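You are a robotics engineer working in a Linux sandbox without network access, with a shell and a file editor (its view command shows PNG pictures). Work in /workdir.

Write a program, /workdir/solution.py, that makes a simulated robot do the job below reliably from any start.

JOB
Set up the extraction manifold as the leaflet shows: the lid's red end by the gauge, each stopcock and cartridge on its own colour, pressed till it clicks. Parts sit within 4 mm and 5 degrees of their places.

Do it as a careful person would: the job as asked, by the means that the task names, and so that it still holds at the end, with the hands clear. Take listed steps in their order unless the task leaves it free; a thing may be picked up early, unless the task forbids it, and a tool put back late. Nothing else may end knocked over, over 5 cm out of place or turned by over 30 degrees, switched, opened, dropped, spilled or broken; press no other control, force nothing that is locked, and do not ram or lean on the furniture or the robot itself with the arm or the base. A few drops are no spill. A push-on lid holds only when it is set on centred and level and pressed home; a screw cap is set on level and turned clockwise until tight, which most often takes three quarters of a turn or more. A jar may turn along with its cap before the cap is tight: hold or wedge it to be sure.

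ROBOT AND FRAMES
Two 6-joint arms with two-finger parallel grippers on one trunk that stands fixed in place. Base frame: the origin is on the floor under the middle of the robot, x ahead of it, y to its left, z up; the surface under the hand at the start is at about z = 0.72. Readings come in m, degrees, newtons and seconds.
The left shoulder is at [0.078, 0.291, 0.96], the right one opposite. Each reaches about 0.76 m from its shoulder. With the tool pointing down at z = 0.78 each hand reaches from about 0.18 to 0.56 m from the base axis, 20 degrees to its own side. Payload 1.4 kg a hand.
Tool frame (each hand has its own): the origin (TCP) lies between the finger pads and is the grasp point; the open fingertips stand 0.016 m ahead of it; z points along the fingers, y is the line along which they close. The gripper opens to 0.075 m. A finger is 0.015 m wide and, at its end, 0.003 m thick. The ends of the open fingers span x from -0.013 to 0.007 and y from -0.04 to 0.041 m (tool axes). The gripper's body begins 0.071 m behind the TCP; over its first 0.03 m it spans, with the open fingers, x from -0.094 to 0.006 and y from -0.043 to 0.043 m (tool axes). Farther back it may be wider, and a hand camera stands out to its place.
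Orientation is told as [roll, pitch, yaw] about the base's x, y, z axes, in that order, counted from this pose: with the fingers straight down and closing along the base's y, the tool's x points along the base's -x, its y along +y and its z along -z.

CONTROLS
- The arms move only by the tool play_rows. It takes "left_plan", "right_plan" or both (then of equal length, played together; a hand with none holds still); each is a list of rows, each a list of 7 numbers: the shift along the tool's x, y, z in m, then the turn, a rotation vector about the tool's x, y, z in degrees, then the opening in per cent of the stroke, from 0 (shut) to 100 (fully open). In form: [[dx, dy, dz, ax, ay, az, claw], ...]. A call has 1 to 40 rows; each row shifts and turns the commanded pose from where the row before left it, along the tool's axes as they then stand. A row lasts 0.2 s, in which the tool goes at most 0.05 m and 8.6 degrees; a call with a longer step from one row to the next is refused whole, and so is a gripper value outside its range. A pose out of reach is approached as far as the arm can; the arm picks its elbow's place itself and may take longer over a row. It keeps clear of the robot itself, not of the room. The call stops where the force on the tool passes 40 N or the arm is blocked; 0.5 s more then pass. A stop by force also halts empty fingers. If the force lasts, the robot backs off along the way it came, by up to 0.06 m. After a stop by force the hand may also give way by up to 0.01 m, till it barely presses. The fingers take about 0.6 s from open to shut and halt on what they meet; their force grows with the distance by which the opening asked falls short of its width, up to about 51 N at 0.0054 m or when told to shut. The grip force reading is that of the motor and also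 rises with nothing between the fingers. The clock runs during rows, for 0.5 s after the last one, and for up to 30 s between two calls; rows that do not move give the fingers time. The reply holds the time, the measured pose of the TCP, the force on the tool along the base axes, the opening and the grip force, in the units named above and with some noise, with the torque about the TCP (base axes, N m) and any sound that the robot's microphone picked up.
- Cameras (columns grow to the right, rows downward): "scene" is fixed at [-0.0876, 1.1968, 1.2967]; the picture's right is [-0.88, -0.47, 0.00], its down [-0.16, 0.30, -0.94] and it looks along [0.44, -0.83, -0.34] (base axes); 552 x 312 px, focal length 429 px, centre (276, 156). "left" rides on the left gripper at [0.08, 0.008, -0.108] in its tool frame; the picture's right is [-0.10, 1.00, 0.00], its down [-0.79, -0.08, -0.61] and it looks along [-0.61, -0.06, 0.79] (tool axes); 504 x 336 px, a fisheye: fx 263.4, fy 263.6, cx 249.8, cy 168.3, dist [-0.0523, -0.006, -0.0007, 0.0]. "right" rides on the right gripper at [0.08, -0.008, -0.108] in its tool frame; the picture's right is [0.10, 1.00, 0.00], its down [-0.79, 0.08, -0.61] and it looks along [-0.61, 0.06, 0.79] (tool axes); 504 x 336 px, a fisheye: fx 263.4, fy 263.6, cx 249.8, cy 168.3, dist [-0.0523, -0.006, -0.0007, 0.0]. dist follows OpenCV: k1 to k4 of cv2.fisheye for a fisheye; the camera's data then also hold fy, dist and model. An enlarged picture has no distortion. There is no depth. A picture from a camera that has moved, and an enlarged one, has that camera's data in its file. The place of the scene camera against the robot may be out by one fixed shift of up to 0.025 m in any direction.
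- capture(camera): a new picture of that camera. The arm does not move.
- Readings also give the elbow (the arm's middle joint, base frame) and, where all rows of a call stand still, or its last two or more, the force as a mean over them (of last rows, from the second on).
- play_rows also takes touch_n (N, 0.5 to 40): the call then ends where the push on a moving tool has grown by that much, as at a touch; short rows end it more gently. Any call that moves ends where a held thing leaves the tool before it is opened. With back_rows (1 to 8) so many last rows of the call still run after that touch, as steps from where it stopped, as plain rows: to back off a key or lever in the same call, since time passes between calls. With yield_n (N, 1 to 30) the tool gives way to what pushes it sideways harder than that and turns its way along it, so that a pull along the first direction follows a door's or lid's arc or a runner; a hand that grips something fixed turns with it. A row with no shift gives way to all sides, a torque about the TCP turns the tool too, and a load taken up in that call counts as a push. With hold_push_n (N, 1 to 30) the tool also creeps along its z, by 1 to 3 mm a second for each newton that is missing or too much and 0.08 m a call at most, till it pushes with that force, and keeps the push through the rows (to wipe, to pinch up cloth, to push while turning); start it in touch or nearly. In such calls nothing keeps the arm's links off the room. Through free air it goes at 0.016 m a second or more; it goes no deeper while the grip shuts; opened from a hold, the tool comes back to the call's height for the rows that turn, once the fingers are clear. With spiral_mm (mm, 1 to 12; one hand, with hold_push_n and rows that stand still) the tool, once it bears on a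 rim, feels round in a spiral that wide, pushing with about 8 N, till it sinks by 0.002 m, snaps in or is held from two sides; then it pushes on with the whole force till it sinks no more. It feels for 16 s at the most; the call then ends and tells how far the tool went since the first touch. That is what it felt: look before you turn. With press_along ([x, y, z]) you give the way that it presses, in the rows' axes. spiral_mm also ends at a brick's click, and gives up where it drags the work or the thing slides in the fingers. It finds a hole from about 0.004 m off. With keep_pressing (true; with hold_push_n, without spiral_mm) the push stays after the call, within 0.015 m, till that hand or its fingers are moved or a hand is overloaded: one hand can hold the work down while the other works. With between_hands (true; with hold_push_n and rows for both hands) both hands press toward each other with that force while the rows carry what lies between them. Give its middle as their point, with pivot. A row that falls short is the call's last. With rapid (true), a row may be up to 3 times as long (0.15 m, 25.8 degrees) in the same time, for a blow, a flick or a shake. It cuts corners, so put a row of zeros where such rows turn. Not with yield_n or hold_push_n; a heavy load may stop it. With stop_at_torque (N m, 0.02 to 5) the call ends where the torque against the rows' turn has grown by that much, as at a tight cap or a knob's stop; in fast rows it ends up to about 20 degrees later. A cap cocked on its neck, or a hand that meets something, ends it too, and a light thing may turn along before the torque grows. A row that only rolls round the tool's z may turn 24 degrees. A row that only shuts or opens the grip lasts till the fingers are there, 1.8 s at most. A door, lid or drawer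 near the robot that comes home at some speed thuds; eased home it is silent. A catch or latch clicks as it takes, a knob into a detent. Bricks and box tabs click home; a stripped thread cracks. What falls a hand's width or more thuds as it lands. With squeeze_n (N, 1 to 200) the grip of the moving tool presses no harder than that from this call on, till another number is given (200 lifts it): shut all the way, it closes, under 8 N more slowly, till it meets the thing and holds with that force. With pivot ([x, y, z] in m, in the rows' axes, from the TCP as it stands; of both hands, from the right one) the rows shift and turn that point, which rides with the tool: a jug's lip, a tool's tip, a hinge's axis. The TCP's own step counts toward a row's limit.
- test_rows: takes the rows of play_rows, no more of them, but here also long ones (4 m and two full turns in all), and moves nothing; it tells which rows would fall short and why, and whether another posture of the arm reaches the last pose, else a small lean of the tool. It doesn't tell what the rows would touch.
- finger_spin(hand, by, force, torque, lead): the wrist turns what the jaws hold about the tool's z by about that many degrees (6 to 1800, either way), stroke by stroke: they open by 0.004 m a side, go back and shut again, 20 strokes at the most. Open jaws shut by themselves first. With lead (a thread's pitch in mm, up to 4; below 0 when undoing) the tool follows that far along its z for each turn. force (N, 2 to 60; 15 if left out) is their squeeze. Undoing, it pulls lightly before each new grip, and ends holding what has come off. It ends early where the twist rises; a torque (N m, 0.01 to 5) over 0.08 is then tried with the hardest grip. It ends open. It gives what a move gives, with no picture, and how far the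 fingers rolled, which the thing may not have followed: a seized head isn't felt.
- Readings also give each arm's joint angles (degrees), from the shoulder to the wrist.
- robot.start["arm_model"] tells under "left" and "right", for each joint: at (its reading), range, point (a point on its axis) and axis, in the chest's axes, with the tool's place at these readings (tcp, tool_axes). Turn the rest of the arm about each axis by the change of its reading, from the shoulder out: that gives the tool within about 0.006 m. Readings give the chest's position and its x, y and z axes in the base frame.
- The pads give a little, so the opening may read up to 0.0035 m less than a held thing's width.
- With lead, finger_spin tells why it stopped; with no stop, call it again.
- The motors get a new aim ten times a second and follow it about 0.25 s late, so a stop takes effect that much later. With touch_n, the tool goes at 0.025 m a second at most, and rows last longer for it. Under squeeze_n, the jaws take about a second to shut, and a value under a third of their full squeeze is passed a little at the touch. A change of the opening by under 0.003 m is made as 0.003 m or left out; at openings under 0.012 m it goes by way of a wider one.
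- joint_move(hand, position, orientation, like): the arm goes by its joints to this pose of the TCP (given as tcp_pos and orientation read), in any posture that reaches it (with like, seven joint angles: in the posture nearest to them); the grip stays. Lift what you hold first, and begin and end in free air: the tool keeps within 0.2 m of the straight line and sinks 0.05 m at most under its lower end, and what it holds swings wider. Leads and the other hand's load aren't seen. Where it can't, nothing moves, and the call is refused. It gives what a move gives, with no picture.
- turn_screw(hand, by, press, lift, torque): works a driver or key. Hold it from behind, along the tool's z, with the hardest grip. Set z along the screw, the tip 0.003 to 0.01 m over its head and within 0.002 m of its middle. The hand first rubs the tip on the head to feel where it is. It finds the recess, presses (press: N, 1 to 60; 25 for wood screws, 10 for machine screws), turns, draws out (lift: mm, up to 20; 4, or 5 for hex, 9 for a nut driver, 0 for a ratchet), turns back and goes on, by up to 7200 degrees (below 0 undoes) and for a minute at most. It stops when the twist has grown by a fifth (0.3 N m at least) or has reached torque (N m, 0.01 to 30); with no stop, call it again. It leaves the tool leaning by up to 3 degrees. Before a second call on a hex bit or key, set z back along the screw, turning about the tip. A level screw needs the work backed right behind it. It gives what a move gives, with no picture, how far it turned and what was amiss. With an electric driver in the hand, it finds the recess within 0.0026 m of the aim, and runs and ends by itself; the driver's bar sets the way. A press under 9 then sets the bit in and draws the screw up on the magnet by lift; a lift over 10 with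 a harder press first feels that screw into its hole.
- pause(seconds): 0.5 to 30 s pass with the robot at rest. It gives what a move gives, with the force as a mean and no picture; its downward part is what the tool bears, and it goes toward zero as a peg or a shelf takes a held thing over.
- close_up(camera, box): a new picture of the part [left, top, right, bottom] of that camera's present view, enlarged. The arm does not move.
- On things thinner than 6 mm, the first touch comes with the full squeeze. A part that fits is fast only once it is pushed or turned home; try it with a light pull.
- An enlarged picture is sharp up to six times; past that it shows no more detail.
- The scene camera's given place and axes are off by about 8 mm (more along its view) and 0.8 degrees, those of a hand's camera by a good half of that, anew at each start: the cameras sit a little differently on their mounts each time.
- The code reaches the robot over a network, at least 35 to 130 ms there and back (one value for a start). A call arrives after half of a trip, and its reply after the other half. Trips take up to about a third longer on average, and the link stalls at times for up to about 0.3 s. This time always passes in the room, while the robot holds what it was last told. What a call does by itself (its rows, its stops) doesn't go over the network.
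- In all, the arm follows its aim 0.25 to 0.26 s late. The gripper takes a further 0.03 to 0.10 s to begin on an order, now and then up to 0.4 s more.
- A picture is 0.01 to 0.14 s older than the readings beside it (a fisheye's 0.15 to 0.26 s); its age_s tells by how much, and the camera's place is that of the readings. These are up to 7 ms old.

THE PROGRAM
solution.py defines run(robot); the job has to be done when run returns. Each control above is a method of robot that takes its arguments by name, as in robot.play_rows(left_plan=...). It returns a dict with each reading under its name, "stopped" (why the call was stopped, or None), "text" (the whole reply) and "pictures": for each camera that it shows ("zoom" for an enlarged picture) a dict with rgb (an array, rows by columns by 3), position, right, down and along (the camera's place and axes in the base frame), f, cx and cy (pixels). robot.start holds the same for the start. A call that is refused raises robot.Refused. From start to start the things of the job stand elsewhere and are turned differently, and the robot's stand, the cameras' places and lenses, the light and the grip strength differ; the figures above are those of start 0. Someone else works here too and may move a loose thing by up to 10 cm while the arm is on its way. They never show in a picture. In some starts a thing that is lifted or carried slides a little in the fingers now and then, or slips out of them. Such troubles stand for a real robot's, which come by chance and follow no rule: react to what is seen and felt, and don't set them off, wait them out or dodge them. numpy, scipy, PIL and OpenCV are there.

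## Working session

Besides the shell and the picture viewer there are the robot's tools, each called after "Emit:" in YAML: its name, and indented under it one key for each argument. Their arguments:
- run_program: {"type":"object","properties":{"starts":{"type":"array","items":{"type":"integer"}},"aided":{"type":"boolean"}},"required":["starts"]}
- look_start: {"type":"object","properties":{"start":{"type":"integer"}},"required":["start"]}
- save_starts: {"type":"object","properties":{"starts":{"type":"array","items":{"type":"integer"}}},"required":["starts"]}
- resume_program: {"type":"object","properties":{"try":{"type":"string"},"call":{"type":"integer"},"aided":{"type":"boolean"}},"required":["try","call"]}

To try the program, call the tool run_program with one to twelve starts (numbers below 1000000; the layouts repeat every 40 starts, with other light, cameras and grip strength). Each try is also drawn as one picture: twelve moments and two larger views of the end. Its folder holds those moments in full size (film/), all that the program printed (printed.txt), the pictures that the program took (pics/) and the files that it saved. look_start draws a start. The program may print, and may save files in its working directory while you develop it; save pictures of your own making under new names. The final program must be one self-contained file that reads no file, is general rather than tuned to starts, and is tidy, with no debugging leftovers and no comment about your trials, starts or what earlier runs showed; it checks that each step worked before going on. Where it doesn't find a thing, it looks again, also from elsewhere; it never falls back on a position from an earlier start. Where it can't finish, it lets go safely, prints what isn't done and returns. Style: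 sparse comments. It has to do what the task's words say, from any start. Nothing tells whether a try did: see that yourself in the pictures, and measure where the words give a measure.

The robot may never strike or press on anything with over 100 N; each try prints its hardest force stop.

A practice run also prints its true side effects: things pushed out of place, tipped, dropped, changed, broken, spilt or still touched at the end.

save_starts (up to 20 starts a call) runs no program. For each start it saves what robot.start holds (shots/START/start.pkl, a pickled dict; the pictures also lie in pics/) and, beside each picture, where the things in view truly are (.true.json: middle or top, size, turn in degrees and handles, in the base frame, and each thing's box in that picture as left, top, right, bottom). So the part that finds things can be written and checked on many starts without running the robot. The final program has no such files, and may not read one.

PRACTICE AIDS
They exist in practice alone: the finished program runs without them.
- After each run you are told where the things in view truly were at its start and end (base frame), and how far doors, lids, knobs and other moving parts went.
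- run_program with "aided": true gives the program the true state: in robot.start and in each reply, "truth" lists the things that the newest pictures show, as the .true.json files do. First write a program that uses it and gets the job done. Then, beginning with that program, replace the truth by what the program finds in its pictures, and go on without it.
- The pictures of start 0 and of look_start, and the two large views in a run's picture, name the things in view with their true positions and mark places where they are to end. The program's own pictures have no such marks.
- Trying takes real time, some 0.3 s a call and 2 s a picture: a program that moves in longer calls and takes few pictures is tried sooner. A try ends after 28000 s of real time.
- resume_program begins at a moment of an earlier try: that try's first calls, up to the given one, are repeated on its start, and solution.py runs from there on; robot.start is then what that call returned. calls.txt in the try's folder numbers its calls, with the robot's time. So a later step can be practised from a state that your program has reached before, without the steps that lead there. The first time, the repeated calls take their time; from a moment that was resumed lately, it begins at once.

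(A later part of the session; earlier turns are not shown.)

```bash
cd /workdir; cat src/75_hands.py
```

```text
# ---------------------------------------------------------------- picking and putting

HOVER = 0.014
# How far off a thing's lower end may be and still go in.
PLAY = {"vial": 0.0014, "stopcock": 0.001, "cartridge": 0.002}
PECKS = [np.zeros(3)] * 2 + [radius * heading(angle * DEG) for radius, angles in ((1.3, (0, 180, 60, 240, 120, 300)), (2.5, (30, 210, 90, 270)))
                             for angle in angles]
# The lid may be set on with one long side lower than the other.
ROLLS = pose(turn(0, np.array([0, -4, 4, -8, 8]) * DEG))
# How the carrier is tilted into a corner of the tank: shift, roll and pitch, push.
TILTING = [((-0.008, -0.008, 0), (8, 3), (0, 0, -2)),
           ((0, -0.008, 0), (8, 3), (3.5, 0, -2)),
           ((0, -0.008, -0.005), (8, 0), (2.5, 0, -2)),
           ((0, 0, -0.005), (8, 0), (1.4, 3, -2)),
           ((0, 0, -0.016), (0, 0), (1, 1.4, -4))]


def overtop(thing, tool):
    """How far the thing stands above the fingertips."""
    return max(thing.corners[:, 2].max() - apply(tool, TIP_CORNERS)[:, 2].min(), 0)


def hover_over(arm, thing, tool):
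    above, slack = reachable(arm, shifted(tool, (overtop(thing, tool) + np.array([[0.035], [0.025], [0.015], [0.005]])) * EZ))
    return above[np.argmax(np.r_[slack[:-1] > -2 * DEG, True])]


def leave(arm, thing):
    """Takes the open fingers off the thing: straight up, or more along them where the arm doesn't easily reach so high."""
    ways = []
    for share in 0, 0.5, 1, 3, 20:
        poses = shifted(arm.tool, np.arange(0.012, 0.11, 0.003)[:, None] * unit(EZ - share * arm.tool[:3, 2]))
        q, slack = reachable(arm, poses)
        clear = np.argmax(np.r_[Space([thing.hull]).clearance(*arm_spheres(arm, q[:-1], 0)) > 0.01, True])
        ways.append((min(slack[clear], (q[clear, 2] - 36 * DEG) / 2, 0) - 0.1 * DEG * share, poses[clear]))
    note("leave", *[w[0] / DEG for w in ways])
    arm.glide(max(ways, key=lambda way: way[0])[1], 0.008, False)


class Hands(Eyes):
    def best_gap(self, arm, thing, tool, width):
        """The opening that leaves the fingers most room on both their sides."""
        gaps = opening(thing.kind, width, thing.upright) + np.arange(0, 0.013, 0.002)
        room = self.space(thing).clearance(*arm_spheres(arm, np.tile(arm.ik(tool)[0], (len(gaps), 1)), gaps))
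        return gaps[np.minimum(room, (gaps - gaps[0]) / 2 + 0.001).argmax()]

    # -- picking

    def look_at(self, arm, thing, leg, earlier=()):
        """Spots the thing; a round one that turns out to be rolled is still taken from the same side."""
        before, view = thing.pose, self.spot(arm, thing, earlier)
        spin = spin_between(before, thing.pose) if thing.kind in LYING else 0
        leg.grasp = flat(0, 0, 0, -spin) @ leg.grasp
        return view, abs(spin)

    def approach(self, thing, plan):
        """Brings a hand over the thing for the grip that plan() gives, and has it look from there."""
        def cost():
            grips = Grips(leg.grasp[None], np.array([leg.width]), 0, SPINS[:1])
            return visit_costs(arm, thing.kind, grips, Station(None, thing.pose, thing.depth), self.space(thing), 0, 1).min()

        view = None
        for count in range(4):
            leg, spin = plan(), 0
            arm, goal = leg.arm, thing.pose @ leg.grasp
            note_leg(leg)
            hover, planned = hover_over(arm, thing, goal), cost()
            fresh = view and view.arm is arm and span(arm.q, hover) < 0.08
            if not fresh:
                self.forget_corrections()
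            self.travel(arm, hover, self.best_gap(arm, thing, goal, leg.width))
            if not fresh:
                view, spin = self.look_at(arm, thing, leg)
            change = twist_of(thing.pose @ leg.grasp @ inv(goal), goal[:3, 3])
            if norm(change[:3]) < 0.005 and norm(change[3:]) < 8 * DEG and (count or spin < 15 * DEG) and cost() <= planned + 1.5:
                return leg, view
        raise Failed(f"the {thing} keeps moving")

    def pick(self, thing, plan):
        leg, view = self.approach(thing, plan)
        arm, goal = leg.arm, thing.pose @ leg.grasp
        arm.glide(shifted(goal, (overtop(thing, goal) + 0.005) * EZ))
        self.look_at(arm, thing, leg, [view])
        goal = thing.pose @ leg.grasp
        height = apply(goal, PADS)[2]
        arm.take_aim(shifted(goal, (apply(arm.tool, PADS)[2] - height) * EZ), PADS, 0.0012, 2 * DEG, 3)
        arm.rise(height + 0.003 - apply(arm.tool, PADS)[2], 0.006)
        arm.take_aim(goal, PADS, 0.0015, 2.5 * DEG, 2)
        if thing.upright:
            arm.dip(PADS, height)
            arm.settle(PADS, height)
        else:
            arm.dip(PADS, height - apply(goal, TIP_CORNERS)[:, 2].min() + thing.corners[:, 2].min() - 0.0025)
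        if apply(arm.tool, PADS)[2] > height + 0.009:
            for rack in (t for t in self.others(thing) if "rack" in t.kind):
                rack.lost = Space([rack.hull]).clearance(apply(arm.tool, PADS)[None, None], np.zeros(1), 0.06)[0] < 0.05
            raise Failed("the fingers landed on something")
        # The pads square the thing up, but leave it as it lay along them.
        miss = twist_of(inv(arm.tool) @ goal, PADS) * (1, 0, 1, 0, 1, 0)
        arm.width, arm.clicked = leg.width, False
        arm.grip(0, 6)
        note("shut", arm.gap, 1000 * miss[:3], miss[4] / DEG)
        if arm.emptied or arm.gap > leg.width + 0.003:
            raise Failed(f"the fingers did not close on the {thing}")
        lift, thing.host, thing.depth, thing.fast = thing.depth + 0.02, None, 0.0, False
        arm.hold(thing, arm.tool @ motion(miss, PADS) @ inv(leg.grasp))
        arm.weight = WEIGHT.get(thing.kind, 0.0)
        arm.rise(lift + 0.003 * arm.weight)
        self.check_hold(arm)
        return leg

    # -- putting

    def best_seat(self, arm, stations):
        """The station, turned if it may be, that suits the grip best."""
        thing, space, least, chosen = arm.held, self.space(arm.held), np.inf, None
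        for station in sorted(stations, key=lambda s: np.min(s.cost)):
            if np.min(station.cost) < least:
                spins = SPINS if thing.kind in LYING and station.free_turn else SPINS[:1]
                spins = ROLLS if thing.kind == "lid" and station.depth else spins
                grips = Grips(arm.grasp[None], np.array([arm.width]), 0, spins)
                costs = station.cost + visit_costs(arm, thing.kind, grips, station, space, 0.3, 1)[0] + 16 * abs(spins[:, 2, 1])
                if costs.min() < least:
                    least, chosen = costs.min(), replace(station, local=station.local @ spins[costs.argmin()])
        if not chosen:
            raise Failed(f"the {thing} can't be set down with this grip")
        note("seat", least, chosen.host, yaw_of(chosen.local) / DEG, chosen.drop)
        return chosen

    def post_helper(self, arm, station):
        """The other hand looks at the opening from the side."""
        aside = unit(arm.tool[:3, 1] * (1, 1, 0))
        return self.watch([arm.other], station.mouth + 0.004 * EZ,
                          lambda way: abs(unit(way * (1, 1, 0)) @ aside) - 1.5 * norm(way) - 1.5 * abs(unit(way)[:, 2] - 0.55))

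    def put(self, arm, stations):
        thing, helper = arm.held, None
        self.forget_corrections()

        def hover():
            return arm.above(arm.tool_for(station, station.depth), arm.tip, HOVER + 0.002 * arm.weight)

        for _ in range(3):
            station = self.best_seat(arm, stations)
            planned = station.local
            self.travel(arm, hover())
            if station.depth:
                helper = self.post_helper(arm, station)
                self.sight(arm, helper, thing, station)
            if span(arm.q, hover()) < 0.025 and (station.free_turn or abs(spin_between(planned, station.local)) < 4 * DEG):
                break
        if station.depth and thing.kind == "lid":
            self.set_lid_on(arm, station)
            return
        if station.depth:
            (self.tilt_in if thing.kind == "carrier" else self.enter)(arm, helper, station)
        self.lower(arm, station)
        if station.clicks and not arm.clicked:
            self.click(arm, station)
        self.release(arm, station)
        if station.depth and not thing.fast:
            self.check_seat(arm, helper, thing, station)

    def enter(self, arm, helper, station):
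        """Dips the held thing's end into its opening; where it lands on the rim, looks and aims anew."""
        thing, play = arm.held, PLAY[arm.held.kind]
        for count, peck in enumerate(PECKS):
            if count:
                for height in 0.01, 0.014:
                    if (thing.at() - station.mouth)[2] < 0.005:
                        arm.dip(arm.tip, station.mouth[2] + height)
                self.sight(arm, helper, thing, station)
            goal = shifted(arm.tool_for(station, station.depth), play * peck)
            if arm.take_aim(goal, arm.tip, 0.4 * play, 1.3 * DEG) > 2.5 * play:
                self.sight(arm, helper, thing, station)
                arm.take_aim(shifted(arm.tool_for(station, station.depth), play * peck), arm.tip, 0.4 * play, 1.3 * DEG)
            arm.dip(arm.tip, station.mouth[2] - 0.0045)
            note("dipped", 1000 * (thing.at() - station.mouth))
            deeper = shifted(arm.tool, max(station.mouth[2] - 0.011 - thing.at()[2], -0.008) * EZ)
            arm.press(deeper, -(5 if thing.kind in PARTS else 0.5) * EZ, arm.tip)
            miss = thing.at() - station.mouth
            note("PECK", thing.kind, station.host.kind, count, 1000 * miss)
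            if arm.clicked or miss[2] < -0.004 and norm(miss[:2]) < 0.006:
                return
        raise Failed(f"the {thing} did not go in")

    def set_lid_on(self, arm, station):
        lid = arm.held
        arm.take_aim(arm.tool_for(station, station.depth), arm.tip, 0.0008, 0.5 * DEG)
        arm.dip(arm.tip, station.pose[2, 3] - 0.006)
        note("lowered", 1000 * (lid.at() - station.pose[:3, 3]))
        self.release(arm, station)
        self.spot_lid(arm, lid)
        self.ease_home(lid)

    def tilt_in(self, arm, helper, station):
        """Sets one corner of the carrier into the tank, slides it against the walls there and levels it."""
        thing = arm.held

        def tool(corner, shift, tilt):
            frame, level = station.pose[:3, :3], arm.tool_for(station, station.depth)
            lean = frame @ (-corner[1] * tilt[0], corner[0] * tilt[1], 0) * DEG
            return shifted(turned(level, lean, station.mouth), frame @ (corner * shift))

        def ease(corner):
            slack = reachable(arm, np.array([tool(corner, shift, tilt) for shift, tilt, _ in TILTING]))[1]
            return min(slack.min(), 3 * DEG) + DEG * CHANCE.random()

        for count, corner in enumerate(sorted(np.array(list(product((1, -1), (1, -1), [1]))), key=ease)[:0:-1]):
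            if count:
                arm.rise(station.mouth[2] + 0.016 - thing.at()[2], 0.005)
                arm.glide(arm.tool_for(station, station.depth + 0.016), 0.005)
                self.sight(arm, helper, thing, station)
            first = tool(corner, *TILTING[0][:2])
            arm.glide(shifted(first, 0.02 * EZ), 0.005)
            arm.take_aim(first, arm.tip, 0.0015, 0.8 * DEG, 3)
            arm.dip(arm.tip, station.mouth[2] + 0.002)
            for shift, tilt, force in TILTING:
                arm.press(tool(corner, shift, tilt), station.pose[:3, :3] @ (corner * force), arm.tip, 4)
                note("tilting", corner[:2], *twist_of(inv(station.pose) @ shifted(thing.pose, -station.depth * EZ), np.zeros(3)).reshape(2, 3) * [[1000], [1 / DEG]])
            arm.press(arm.tool_for(station, station.depth - 0.03), -2 * EZ, arm.tip, 4)
            self.check_hold(arm)
            note("sunk", 1000 * (thing.corners[::2, 2] - station.mouth[2]))
            if thing.corners[::2, 2].max() < station.mouth[2] - 0.014:
                return
        raise Failed(f"the {thing} did not go in")

    def lower(self, arm, station):
        """Lowers the held thing till it rests, or to where it is to be let fall."""
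        thing = arm.held
        for peck in PECKS[1:8]:
            lean = cross(peck, EZ) * 1.7 * DEG
            goal = turned(arm.tool_for(station, 0), lean, station.pose[:3, 3] + 0.05 * EZ)
            if thing.at()[2] - station.pose[2, 3] > 0.004:
                arm.glide(goal, 0.007, False)
            if station.clicks:
                return
            if not station.drop:
                arm.press(goal, -(3 + arm.weight) * EZ, arm.tip, 2)
            note("lowered", 1000 * (thing.at() - station.pose[:3, 3]))
            if thing.at()[2] - station.pose[2, 3] < (0.01 if station.drop else 0.005) or not station.depth:
                return
            arm.rise(0.009)
        raise Failed(f"the {thing} did not go right down")

    def click(self, arm, station):
        """Presses ever harder till the thing clicks."""
        with suppress(Failed):
            for force in 8, 14, 18, 23, 28:
                stopped = arm.press(arm.tool_for(station, 0), -force * EZ, arm.tip)
                miss = arm.held.at() - station.pose[:3, 3]
                note("press", force, hardest_push(arm, arm.q), 1000 * miss, stopped)
                if arm.clicked or "force" in (stopped or "") or norm(miss[:2]) > 0.008 or miss[2] < -0.012:
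                    break
        if not arm.clicked:
            raise Failed(f"the {arm.held} did not click")

    def release(self, arm, station):
        thing, arm.held, arm.weight = arm.held, None, 0.0
        slip = (thing.kind in SIGNS) * (thing.at() - station.seat[:3, 3]) * (1, 1, 0)
        thing.pose, thing.fast = shifted(station.seat, slip), arm.clicked
        thing.host, thing.depth = station.host, station.depth + station.drop
        if thing.kind in LYING:
            arm.press(arm.tool_for(station, 0), -1.5 * EZ, arm.tip, 2, keen=0)
        elif not station.drop:
            arm.follow([arm.q], False)
        arm.grip(self.best_gap(arm, thing, arm.tool, arm.width), 4)
        leave(arm, thing)
        thing.fast &= arm.clicked

    def check_seat(self, arm, helper, thing, station):
        place = self.sight(arm, helper, thing, station)
        if place is None:
            thing.host = thing.host if thing.kind in WEIGHT else None
            raise Missing(thing)
        miss = twist_of(inv(thing.pose) @ place, np.zeros(3))
        note("SEATED", thing, 1000 * miss[:3], miss[3:] / DEG)
        if thing.kind not in LYING or not station.holds(replace(thing, pose=place)):
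            thing.pose = place

    def lid_miss(self, lid):
        """How the lid is shifted and turned from lying level in the tank."""
        return twist_of(inv(flat(*lid.host.at(LID_SEAT), yaw_of(lid.host.pose))) @ lid.pose, np.zeros(3))

    def seat_lid(self, lid):
        tank = lid.host
        self.relocate(lid, flat(*lid.at()[:2], TABLE + LID_SEAT, yaw_of(lid.pose)))
        level = flat(*lid.at()[:2], TABLE, yaw_of(lid.pose))
        self.relocate(lid, tank.pose @ inv(level) @ lid.pose)
        self.relocate(tank, level)
        lid.fast = True

    def secure_lid(self, lid):
        """Looks whether the lid still lies level in the tank, and pushes it home if it doesn't."""
        self.forget_corrections()
        for aside in lid.pose[:3, 1], -lid.pose[:3, 1]:
            arm = self.watch(self.arms, lid.centre, lambda way: -6 * norm(way - 0.15 * aside - 0.2 * EZ))
            if arm:
                self.spot_lid(arm, lid)
                off = self.lid_miss(lid)
                note("LEVEL", 1000 * off[:3], off[3:] / DEG)
                if abs(off[3]) < 2.8 * DEG and abs(off[4]) < DEG:
                    self.seat_lid(lid)
                    return
        self.ease_home(lid)

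    def ease_home(self, lid):
        """Pushes the lid along and across, toward its low side or the middle, till it lies level and goes no farther."""
        axis, stops = 0, 0
        for count in range(7):
            off = self.lid_miss(lid)
            high_side = off[:2] + (-0.12 * off[4], 0.15 * off[3])
            way = -math.copysign(1, high_side[axis]) * heading(yaw_of(lid.pose) + axis * math.pi / 2)
            stopped = self.nudge_lid(lid, way, abs(off[axis]) + 0.015, 5 + count / 2)
            axis, stops = (1 - axis, stops + 1) if stopped else (axis, 0)
            off = self.lid_miss(lid)
            note("LID", stopped, 1000 * off[:3], off[3:] / DEG)
            if stops >= 2 and norm(off[:3]) < 0.018 and abs(off[3]) < 3.2 * DEG and abs(off[4]) < (0.9 + 0.15 * count) * DEG:
                self.seat_lid(lid)
                return
        raise Failed("the lid did not drop in")

    def nudge_lid(self, lid, way, length, force):
        """Pushes the lid by its bar; tells whether it came to a stop within this length."""
        spot = lid.centre + 0.094 * lid.pose[:3, 0] * round(-way @ lid.pose[:3, 0]) - 0.004 * way
        chosen = pusher([lid], spot, 0.035 * way, [0.0205], self.arms, self.space(lid))
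        if not chosen:
            raise Failed("the lid can't be pushed home")
        arm, start = chosen[0], shifted(chosen[1], -0.003 * way - lid.centre)
        self.forget_corrections()
        self.travel(arm, hover_over(arm, lid, shifted(start, lid.centre)))
        arm.grip(0, 4)
        self.spot_lid(arm, lid)
        start = shifted(start, lid.centre)
        arm.glide(shifted(start, 0.02 * EZ))
        arm.take_aim(start, PADS, 0.0015, 3 * DEG, 2)
        arm.dip(PADS, apply(start, PADS)[2])
        arm.settle(PADS, apply(start, PADS)[2])
        gap = run_up(lid, arm, start, way)
        note("push", arm.side, way @ lid.pose[:3, :3], "tool z", start[:3, 2] @ lid.pose[:3, :3], "x", start[:3, 0] @ lid.pose[:3, :3], "gap", gap, arm.q / DEG)
        gone = arm.urge(way, gap + length, force) - gap
        self.relocate(lid, shifted(lid.pose, max(gone - 0.005, 0) * way))
        arm.glide(start, 0.005, False)
        arm.rise(0.035)
        self.spot_lid(arm, lid)
        return gone < length

    def best_shove(self, thing):
        """A shove for a thing that can't be gripped; where that won't free it, a little one for what hems it in."""
        plan = plan_shove(thing, self.arms, self.space(thing))
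        if not plan or plan.cost > 7 or thing in self.shoved:
            for stack in (self.stack(t) for t in self.hemming(thing, 0.04) if t not in self.shoved):
                aside = plan_clearing(stack, thing, self.arms, self.space(*stack), self.space(thing, *stack))
                if aside:
                    return aside
        if not plan:
            raise Stuck(f"the {thing} can't be reached")
        return plan

    def shove(self, plan):
        thing, arm, start, way = plan.thing, plan.arm, plan.start, plan.way
        before, weight = thing.centre, WEIGHT.get(thing.kind, 0)
        self.forget_corrections()
        if thing.kind == "tank":
            arm.grip(0, 4)
            self.travel(arm, arm.ik(shifted(start, 0.025 * EZ))[0])
        else:
            self.travel(arm, hover_over(arm, max(self.stack(thing), key=lambda t: t.centre[2]), start))
            self.spot(arm, thing)
            if norm(thing.centre - before) > 0.008:
                return
            start = shifted(start, thing.centre - before)
            arm.grip(0, 4)
            arm.glide(shifted(start, (overtop(thing, start) + 0.005) * EZ))
        self.shoved.append(thing)
        arm.glide(start, 0.005, False)
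        arm.press(start, -weight * EZ, PADS)
        gap = run_up(thing, arm, start, way)
        if thing.kind in LYING or weight:
            arm.press(shifted(start, (gap + plan.length) * way), weight * (0.7 * way - EZ), PADS, 12)
        else:
            arm.urge(way, gap + plan.length, 20 if thing.kind == "tank" else 9)
        note("shoved", thing, way, plan.length, gap, 1000 * (arm.tool - start)[:3, 3], plan.cost)
        self.relocate(thing, shifted(thing.pose, max((arm.tool - start)[:3, 3] @ way - gap, 0) * way))
        thing.lost = True
        arm.rise(min(overtop(thing, arm.tool), 0.03) + 0.02)

    def recover(self):
        """After a mishap, empty hands open and all hands back away."""
        for arm in self.arms:
            if arm.held and arm.emptied:
                arm.held.lost, arm.held, arm.weight = True, None, 0.0
            if not arm.held and not arm.claw:
                arm.grip(max(arm.gap, arm.width) + 0.008, 4)
            self.withdraw(arm)
```

```bash
cd /workdir; cat src/70_bench.py src/72_eyes.py
```

```text
# ---------------------------------------------------------------- what the robot knows of the bench

SURVEY = np.array([
    (57, 48, 48, 80, 122, 31), (50, 20, 100, 45, 115, -10), (57, -10, 141, 19, 134, -69), (45, 25, 96, 60, 130, -107),
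    (23, 18, 92, 54, 99, -104), (5, 0, 100, 72, 88, -15), (-29, -25, 145, 39, 60, 106), (-28, 6, 116, 37, 61, 108),
    (-41, 19, 99, 55, 55, 70), (-50, 0, 105, 68, 70, 0)]) * DEG
PARKED = np.array([-50, -22, 112, 75, 90, 0]) * DEG
PARTS = ("stopcock", "cartridge")


class Bench:
    def __init__(self, robot):
        self.robot = robot
        self.arms = [Arm(robot, side) for side in SIDES]
        self.arms[0].other, self.arms[1].other = self.arms[::-1]
        self.things, self.posts, self.shoved, self.marks, self.outline = [], [], [], np.zeros((0, 3)), None

    def the(self, kind, colour=UNKNOWN):
        return next((t for t in self.things if t.kind == kind and t.colour == colour), None)

    def others(self, *these):
        return [t for t in self.things if t not in these and not t.lost]

    def space(self, *without, arm=None):
        """All that is in the way but these things; given an arm, the other arm too."""
        other = arm_solids(arm.other, arm.other.q) if arm else []
        return Space([BODY] + [t.hull for t in self.others(*without)] + self.posts + other, self.outline)

    def hemming(self, thing, within):
        """The racks, and the tank, that a part on the bench lies this close to."""
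        fixtures = [t for t in self.others(thing) if t.kind in SIGNS and t.kind not in WEIGHT and thing.kind in LYING and not thing.host]
        return [t for t in fixtures if Space([t.hull]).clearance(thing.corners[None], np.zeros(8), 0.1)[0] < within]

    def stack(self, thing):
        """The thing and all that rests on it."""
        return [thing] + [u for t in self.things if t.host is thing for u in self.stack(t)]

    def relocate(self, thing, place):
        change = place @ inv(thing.pose)
        for t in self.stack(thing):
            t.pose = change @ t.pose

    # -- pictures

    def view(self, picture, arm):
        other = arm.other
        centres, radii = arm_spheres(other, other.q[None], other.gap)
        return View(picture, arm, (centres[0], radii + 0.001))

    def picture(self, arm):
        return self.view(self.robot.capture(camera=arm.side)["pictures"][arm.side], arm)

    def zoom(self, arm, points, margin):
        """An enlarged picture of these points and a margin round them."""
        local = apply(inv(arm.tool @ arm.mount), points)
        pixels = arm.lens.project(local)
        low, high = pixels.min(0), pixels.max(0)
        size = max((high - low).max() + 2 * margin * arm.lens.f[0] / norm(local).mean(), 84)
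        if size > 260:
            return self.picture(arm)
        corner = np.clip((low + high - size) / 2, 0, arm.lens.size - size - 1)
        box = [int(v) for v in (*corner, *(corner + size))]
        return self.view(self.robot.close_up(camera=arm.side, box=box)["pictures"]["zoom"], arm)

    # -- the first look round

    def survey(self):
        views = [View(self.robot.start["pictures"][arm.side], arm) for arm in self.arms]
        for arm in self.arms:
            arm.anchor()
        for goals in zip(SURVEY, SURVEY[::-1]):
            before = [arm.motor for arm in self.arms]
            play({arm: arm.rows(arm.aims_for(arm.joint_path(q, arm.q, 1) + [q] * 3)) for arm, q in zip(self.arms, goals)})
            for arm, motor in zip(self.arms, before):
                arm.learn(motor)
                views.append(self.picture(arm))
        self.interpret(views)

    def interpret(self, views):
        marks = calibrate(self.arms, views)
        for arm in self.arms:
            arm.cast = bench_cast([v for v in views if v.arm is arm])
        overhead = Overhead(views, BENCH)
        for kind in SIGNS:
            found = find_big(kind, overhead, self.things)
            if found and found.quality > 0.3:
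                self.things.append(found.thing)
        for colour in range(6):
            fits = find_lying(PARTS, colour, overhead, self.things)
            for kind in PARTS:
                if self.the(kind + " rack"):
                    fits += find_standing(kind, colour, overhead, self.the(kind + " rack"), self.things)
                found = best([f for f in fits if f.thing.kind == kind and f.thing.centre[0] < 0.7])
                if found and found.quality > 0.35:
                    self.things.append(found.thing)
        if not self.things:
            raise Failed("nothing was found on the bench")
        self.level(views, marks)
        self.outline = cv2.convexHull(np.float32([t.corners[:, :2] for t in self.things]).reshape(-1, 2))[:, 0]
        self.count_vials()
        self.marks = marks[(marks > (0.24, -0.9, TABLE + 0.012)).all(1) & (marks < (0.95, 0.9, 1.05)).all(1)]
        self.fence()

    def count_vials(self):
        rack = self.the("vial rack")
        if rack and not rack.lost and not self.the("vial"):
            self.things += [Thing("vial", rack.pose @ flat(x, 0, SEAT["vial"], 0), UNKNOWN, rack, SUNK["vial"]) for x in row(0.04)]

    def fence(self):
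        """Landmarks that belong to none of the job's things are kept away from."""
        self.posts = []
        self.marks = self.marks[self.space().clearance(self.marks[:, None], np.zeros(1), 0.03) > 0.025]
        self.posts = posts_under(self.marks)

    def level(self, views, marks):
        """Turns the robot's frame so that what rests on the bench rests at its height."""
        feet = [t.at() for t in self.things if t.kind in SIGNS]
        for part in (t for t in self.things if t.axis[2] < 0.5):
            loose = spread_matrix((0.005, 0.01, 0.01), (0.3, 0.01, 0.6), frame_along(part.axis, EZ))
            part.pose = fit([part], loose, best_views(part, views, 8), self.others(part), 0.003).thing.pose
            feet += [part.at(LYING[part.kind][0]) - LYING[part.kind][1] * EZ] * 2
        middle = np.array([0.45, 0, TABLE])
        feet = np.array(feet).reshape(-1, 3) - middle
        X = np.c_[feet[:, :2], np.ones(len(feet))]
        by_x, by_y, height = np.linalg.solve(X.T @ X + np.diag([0.01, 0.01, 0.1]), X.T @ feet[:, 2])
        change = shifted(turned(np.eye(4), (-by_y, by_x, 0), middle), -height * EZ)
        marks[:] = apply(change, marks)
        for arm in self.arms:
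            arm.base = change @ arm.base
        for thing in self.things:
            thing.pose = rested(replace(thing, pose=change @ thing.pose))


def rested(thing):
    """The nearest pose in which the thing rests on the bench or stands in its rack."""
    if thing.kind in LYING and thing.axis[2] < 0.7:
        x, y, _ = thing.at(LYING[thing.kind][0])
        roll = yaw_of(frame_along(thing.axis, EZ).T @ thing.pose[:3, :3])
        return laid(thing.kind, thing.colour, x, y, math.atan2(thing.axis[1], thing.axis[0]), roll, TABLE).pose
    return flat(*thing.centre[:2], TABLE + SEAT.get(thing.kind, 0), yaw_of(thing.pose))
# ---------------------------------------------------------------- moving the arms, and looking again

GOOD = {"tank": 0.24, "carrier": 0.42, "lid": 0.42, "vial": 0.31, "stopcock": 0.28, "cartridge": 0.34,
        "vial rack": 0.3, "stopcock rack": 0.3, "cartridge rack": 0.3}
LOOKOUTS = np.array([(x, y, TABLE) for x in (0.35, 0.57) for y in (-0.46, -0.22, 0.02, 0.26, 0.5)])
RETREATS = PARKED + np.outer((75, 50, 25, 0), (DEG, 0, 0, 0, 0, 0))


class Barred(Failed):
    """No way was found for the arm, and it has not moved."""


class Missing(Failed):
    def __init__(self, thing):
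        super().__init__(f"the {thing} is not where it was")
        thing.lost = True


def resting(thing):
    """How well the pose of a thing at rest is known, as seen from a hand."""
    spin = 0.3 if thing.kind == "stopcock" else 0.01
    if thing.kind not in LYING:
        return spread_matrix((0.004, 0.004, 0.003), (0.007, 0.007, 0.02))
    if thing.upright:
        return spread_matrix((0.004, 0.004, 0.003), (0.025, 0.025, spin))
    return spread_matrix((0.003, 0.006, 0.006), (0.2, 0.015, spin), frame_along(thing.axis, EZ))


def in_hand(arm):
    """A held thing lies midway between the pads, and may have slid or swung along them."""
    if arm.held.kind in LYING:
        prior = spread_matrix((0.003, 0.0006, 0.003), (0.02, 0.08, 0.02), arm.tool[:3, :3])
    else:
        prior = spread_matrix((0.003, 0.001, 0.003), (0.06, 0.08, 0.02), arm.held.pose[:3, :3])
    if arm.held.kind == "stopcock":
        spin = np.outer(*[np.r_[0, 0, 0, arm.held.axis]] * 2)
        prior = (np.eye(6) - spin) @ prior @ (np.eye(6) - spin) + spin / 0.2 ** 2
    lever = np.eye(6)
    lever[:3, 3:] = -skew(apply(arm.tool, PADS) - arm.held.centre)
    return lever.T @ prior @ lever


def wedged(carrier, tank, end):
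    """The carrier with one end down in the tank and the other on its rim."""
    return Thing(carrier.kind, tank.pose @ pose(turn(1, -end * 27 * DEG), (end * 0.016, 0, 0.064)))


def trusted(found):
    return found.quality > GOOD[found.thing.kind] + 3 / (found.count + 10)


def miscoloured(found, others):
    """Whether a part of another colour suits the pictures much better."""
    def worth(colour):
        guess = replace(found.thing, colour=colour)
        return sum(o.scores().sum() for view in found.views for o in outlines_of([guess], view, others, 0.002))

    return found.thing.kind in PARTS and found.quality < 0.7 and max(map(worth, range(6))) > 1.4 * worth(found.thing.colour)


def fit_pair(groups, priors, views, others, anchor):
    """Fits two groups of things in the views of one or both hands; the anchor group ties the cameras together."""
    def place(k, seen_in):
        found = pinpoint(groups[k], priors[k], seen_in, others + groups[1 - k])
        if trusted(found):
            groups[k] = [t.moved(found.thing.pose @ inv(groups[k][0].pose)) for t in groups[k]]

    groups, views = list(groups), list(views)
    place(anchor, views[-1:])
    if len(views) > 1:
        seen = locate(groups[anchor], spread_matrix(0.004, 0.01), views[:1], others + groups[1 - anchor])
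        views[0] = views[0].moved(inv(seen.change))
    place(1 - anchor, views)
    return fit_all(groups, priors + [LOOSE, FIXED][-len(views):], views, others, 0.002)


class Eyes(Bench):
    def go(self, arm, goal, gap=None):
        around = self.space(arm.held, arm=arm), max(arm.gap, gap or 0), load_of(arm)
        hubs = RETREATS[around[0].clearance(*arm_spheres(arm, RETREATS, *around[1:]), 0.03) > 0.025]
        for stops in [arm.q, goal], *([arm.q, hub, goal] for hub in hubs):
            legs = [clear_path(arm, a, b, *around) for a, b in zip(stops, stops[1:])]
            if all(legs):
                break
        else:
            raise Barred("no free way for the arm")
        path = [arm.q]
        for q in sum(legs, []):
            if span(path[-1], q) > 0:
                path += arm.joint_path(q, path[-1], 0.8 if arm.weight else 1.1) + [q]
        note("travel", arm.side, len(path), goal / DEG)
        aims, before = arm.aims_for(path[1:] + [goal] * 2), arm.motor
        rows = arm.rows(aims[:len(aims) // 2])
        if gap and not arm.held:
            arm.set_gap(gap)
        if play({arm: rows + arm.rows(aims[len(aims) // 2:])}):
            raise Failed("the arm was stopped on its way")
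        if span(arm.q, goal) > 0.06 and abs(arm.stray).max() < 2.2 * DEG:
            raise Failed("the arm fell short")
        if abs(arm.stray).max() > 2.2 * DEG:
            arm.anchor()
            arm.follow([goal], False)
        else:
            arm.learn(before)
        note("arrived", (arm.q - goal) / DEG)

    def travel(self, arm, goal, gap=None):
        """Takes the arm through free air to these joint angles; the other arm makes way."""
        other = arm.other
        sweep = arm_spheres(arm, np.linspace(arm.q, goal, 12), max(arm.gap, gap or 0), load_of(arm))
        clear = (q for q in [other.q, *RETREATS] if Space(arm_solids(other, q)).clearance(*sweep, 0.04).min() > 0.028)
        aside = next(clear, PARKED)
        if span(other.q, aside) > 0.03:
            self.go(other, aside)
        self.go(arm, goal, gap)

    def withdraw(self, arm):
        """Lifts the hand straight up till it is clear of everything."""
        heights = np.arange(0, 0.15, 0.01)
        q, slack = reachable(arm, shifted(arm.tool, heights[:, None] * EZ))
        spheres = arm_spheres(arm, q, arm.gap, load_of(arm))
        tight = (self.space(arm.held).clearance(*spheres) < 0.008) | (headroom(*spheres) < 0.04)
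        if tight[0]:
            arm.rise(heights[tight & (slack > -3 * DEG)].max(initial=0) + 0.01)

    def watch(self, arms, point, worth):
        """Takes one of these hands to the worthiest place from which its camera sees the point."""
        choices = []
        for arm in arms:
            other, camera = arm.other, arm.tool @ arm.mount
            q, eyes = vantages(arm, point)
            if unit(apply(inv(camera), point)) @ (0, -0.3, 0.95) > 0.95:
                q, eyes = np.r_[q, [arm.q]], np.r_[eyes, [camera[:3, 3]]]
            score = worth(eyes - point) - 0.3 * span(q, arm.q) + 0.15 * (span(q, arm.q) == 0)
            centres, radii = arm_spheres(other, other.q[None], other.gap)
            for spot in point + np.outer((0, 0.012), EZ):
                score -= 0.7 * (self.space(other.held).solids.cast(spot, unit(eyes - spot))[0] < norm(eyes - spot))
            order = np.argsort(-score)
            order = order[in_sight(eyes[order], point, centres[0], radii + 0.003)][:600]
            score[order] -= 0.4 * ~in_sight(eyes[order], point + 0.012 * EZ, centres[0], radii + 0.001)
            order = order[np.argsort(-score[order])][:300]
            if len(order):
                spheres = arm_spheres(arm, q[order], arm.gap if arm.held else STROKE, load_of(arm))
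                room = self.space(arm.held, arm=arm).clearance(*spheres, 0.04)
                choices += [(score[k], arm, q[k]) for k in order[(room > 0.03) & (headroom(*spheres) > 0.12)][:48:8]]
        for score, arm, q in sorted(choices, key=lambda choice: -choice[0]):
            note("watch", arm.side, score)
            with suppress(Barred):
                if span(q, arm.q) > 0:
                    (self.go if arm.other.held else self.travel)(arm, q, STROKE)
                return arm
        return None

    # -- measuring

    def forget_corrections(self):
        for arm in self.arms:
            arm.correct(-arm.bias)

    def adopt(self, thing, place, arms):
        """Takes over a measured pose. A small shift is put down to the arms; returns their correction."""
        shift = replace(thing, pose=place).centre - thing.centre
        excess = shift * (1, 1, 0) * max(1 - 0.004 / (norm(shift[:2]) + 1e-9), 0)
        self.relocate(thing, shifted(place, -shift))
        self.relocate(thing.root, shifted(thing.root.pose, excess))
        for arm in arms:
            arm.correct(excess - shift)
        return pose(None, excess - shift)

    def spot(self, arm, thing, earlier=()):
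        """Checks a resting thing's pose from where the hand is, and that of a rack that it lies close to."""
        views = [*earlier, self.zoom(arm, thing.corners, 0.015)]
        found = pinpoint([thing], resting(thing), views, self.others(thing))
        if thing.kind in LYING and not thing.upright and found.quality < 0.65:
            about = replace(thing, pose=turned(thing.pose, math.pi * EZ, thing.at(LYING[thing.kind][0])))
            found = best([found, pinpoint([about], resting(about), views, self.others(thing))])
        note_fit("spot", [thing], [found], self.others(thing))
        if not trusted(found) or miscoloured(found, self.others(thing)):
            raise Missing(thing)
        view = views[-1].moved(self.adopt(thing, found.thing.pose, [arm]))
        for rack in (t for t in self.hemming(thing, 0.015) if t.kind != "tank"):
            found = locate([rack], resting(rack), [view], self.others(rack))
            note_fit("rack", [rack], [found], self.others(rack))
            if found.quality > 0.5:
                self.relocate(rack, found.thing.pose)
        return view

    def spot_lid(self, arm, lid):
        """Finds how the loose lid lies on the tank: level, or with either side dropped in."""
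        views, others = [self.zoom(arm, lid.corners, 0.015)], self.others(lid)
        level = flat(*lid.at()[:2], lid.host.at(0.1135)[2], yaw_of(lid.pose))
        prior = spread_matrix((0.005, 0.005, 0.005), (0.025, 0.025, 0.015), level[:3, :3])
        found = best([locate([replace(lid, pose=level @ pose(turn(0, roll * DEG)))], prior, views, others) for roll in (0, -5, 5)])
        note_fit("lid", [lid], [found], others)
        if not trusted(found):
            raise Missing(lid)
        self.relocate(lid, found.thing.pose)

    def check_hold(self, arm):
        thing = arm.held
        found = locate([thing], in_hand(arm), [self.zoom(arm, thing.corners, 0.01)], self.others(thing))
        note_fit("hold", [thing], [found], self.others(thing))
        if trusted(found):
            arm.hold(thing, found.thing.pose)

    def sight(self, arm, helper, thing, station):
        """Measures a thing and its station's host in the same pictures, and returns the thing's pose if it was seen."""
        host, points = station.host, np.r_[thing.corners, [station.mouth]]
        groups = [[thing], [host.host, host] if host.kind == "stopcock" else [host]]
        host, others = groups[1][0], self.others(*groups[0], *groups[1])
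        priors = [in_hand(arm) if arm.held else resting(thing), resting(host)]
        views = [self.zoom(a, points, 0.015) for a in (helper, arm) if a]
        tries = []
        for anchor in [0] if host.kind == "tank" else [1, 0]:
            if not tries or any(len(s) > 40 and s.mean() < 0.4 for found in tries[0] for s in found.scores):
                tries.append(fit_pair(groups, priors, views, others, anchor))
        fits = max(tries, key=lambda pair: pair[0].quality + pair[1].quality)
        note_fit("sight", [thing, host], fits, others, groups[1][1:])
        if fits[1].quality < 0.7 * GOOD[host.kind] and (host.kind != "tank" or fits[1].count > 60):
            raise Missing(host)
        if trusted(fits[0]) and arm.held:
            spin = flat(0, 0, 0, spin_between(thing.pose, fits[0].thing.pose))
            arm.hold(thing, fits[0].thing.pose)
            if thing.kind in LYING and (station.free_turn or reachable(arm, arm.tool_for(station, station.depth))[1] < -3 * DEG):
                station.local = station.local @ spin
        if helper:
            helper.correct(apply(fits[0].views[0].pose @ inv(views[0].pose), station.mouth) - station.mouth)
        correction = self.adopt(host, fits[1].thing.pose, [a for a in (helper, arm) if a]) if trusted(fits[1]) else np.eye(4)
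        return correction @ fits[0].thing.pose if trusted(fits[0]) else None

    # -- searching

    def search(self, thing, holes=()):
        """Looks for a lost thing: where it last was, then all over the bench. A stack is told by its top."""
        stack = self.stack(thing)
        for t in stack:
            t.lost = False
        thing = max([thing] + [t for t in stack if t.kind in SIGNS and t.fast], key=lambda t: t.centre[2])
        thing.lost, last = True, thing.centre * (1, 1, 0) + TABLE * EZ
        arms = [arm for arm in self.arms if not arm.weight]
        for arm in (arm for arm in self.arms if arm.weight):
            with suppress(Barred):
                self.travel(arm, RETREATS[1])
        for point in [last, *sorted(LOOKOUTS, key=lambda p: norm(p - last))]:
            views = []
            for angle in np.array([0, 120, 240]) * DEG:
                aside = heading(angle + math.atan2(point[1], point[0]))
                arm = self.watch(arms, point + 0.05 * aside + 0.05 * EZ, lambda way: -6 * norm(way - 0.1 * aside - 0.26 * EZ))
                if arm:
                    views.append(self.picture(arm))
            found = views and self.recognise(thing, holes, views, point)
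            note_search(thing, found, views, self.others(thing))
            if found and found.quality > GOOD[thing.kind] + 0.05:
                if thing.kind in SIGNS and thing.fast:
                    root = thing.root
                    self.relocate(root, rested(root.moved(found.thing.pose @ inv(thing.pose))))
                else:
                    self.relocate(thing, found.thing.pose)
                    thing.host, thing.depth = found.thing.host, found.thing.depth
                thing.lost = False
                self.count_vials()
                self.fence()
                return
        raise Stuck(f"the {thing} is nowhere to be seen")

    def recognise(self, thing, holes, views, point):
        """The best fit of a lost thing to views of the bench round this point."""
        def overhead(floor=TABLE):
            half = 0.25 if thing.kind in SIGNS or thing.host else 0.18
            return Overhead(views, (point[:2] - half, point[:2] + half), floor)

        def big(one, floor=TABLE):
            beside = [t for t in self.others(*self.stack(one.root)) if t.kind in SIGNS and one.kind not in WEIGHT]
            found = find_big(one.kind, overhead(floor), beside)
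            if found and one.kind not in ("lid", "tank") and found.thing.pose[:3, 0] @ one.pose[:3, 0] < 0:
                found.thing.pose = found.thing.pose @ flat(0, 0, 0, math.pi)
            return found

        def near(kind):
            return [t for t in others if t.kind == kind and norm((t.centre - point)[:2]) < 0.22]

        others, fits = self.others(*self.stack(thing)), []
        if thing.kind in WEIGHT and not thing.fast:
            inside = [0.009] * (thing.kind == "carrier")
            floors = [TABLE] + [tank.at(height)[2] for tank in near("tank") for height in [0.114] + inside]
            guesses = [found.thing for floor in floors for found in [big(thing, floor)] if found]
            guesses += [wedged(thing, tank, end) for tank in near("tank") for end in (-1, 1) if inside]
            fits = [self.lodged(guess, views) for guess in guesses]
        elif thing.kind in SIGNS:
            fits = [big(thing, thing.at()[2] if thing.fast else TABLE)]
        else:
            rack = thing.host and "rack" in thing.host.kind and big(thing.host)
            if rack and trusted(rack):
                self.relocate(thing.host, rack.thing.pose)
            for floor in [TABLE] + [lid.at(0.015)[2] for lid in near("lid")]:
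                fits += find_lying([thing.kind], thing.colour, overhead(floor), others)
        for hole in (h for h in holes if thing.kind in LYING and norm((h.mouth - point)[:2]) < 0.2):
            guess = Thing(thing.kind, hole.seat, thing.colour, hole.host, hole.depth + hole.drop)
            fits.append(pinpoint([guess], resting(guess), views, others))
        return best([f for f in fits if f and all(norm(t.centre - f.thing.centre) > 0.01 for t in others)])

    def lodged(self, guess, views):
        """A carrier or lid may rest aslant on something, and in or on the tank."""
        loose = spread_matrix((0.008, 0.008, 0.01), (0.12, 0.06, 0.04), guess.pose[:3, :3])
        found, aslant, tank = fit([guess], resting(guess), views, [], 0.002), locate([guess], loose, views, []), self.the("tank")
        found = aslant if aslant.quality > found.quality + 0.08 else found
        x, y, z = apply(inv(tank.pose), found.thing.at())
        if abs(x) < 0.12 and abs(y) < 0.05:
            found.thing.host, found.thing.depth = tank, max(EXTENT["tank"][2] - z, 0)
        return found
```

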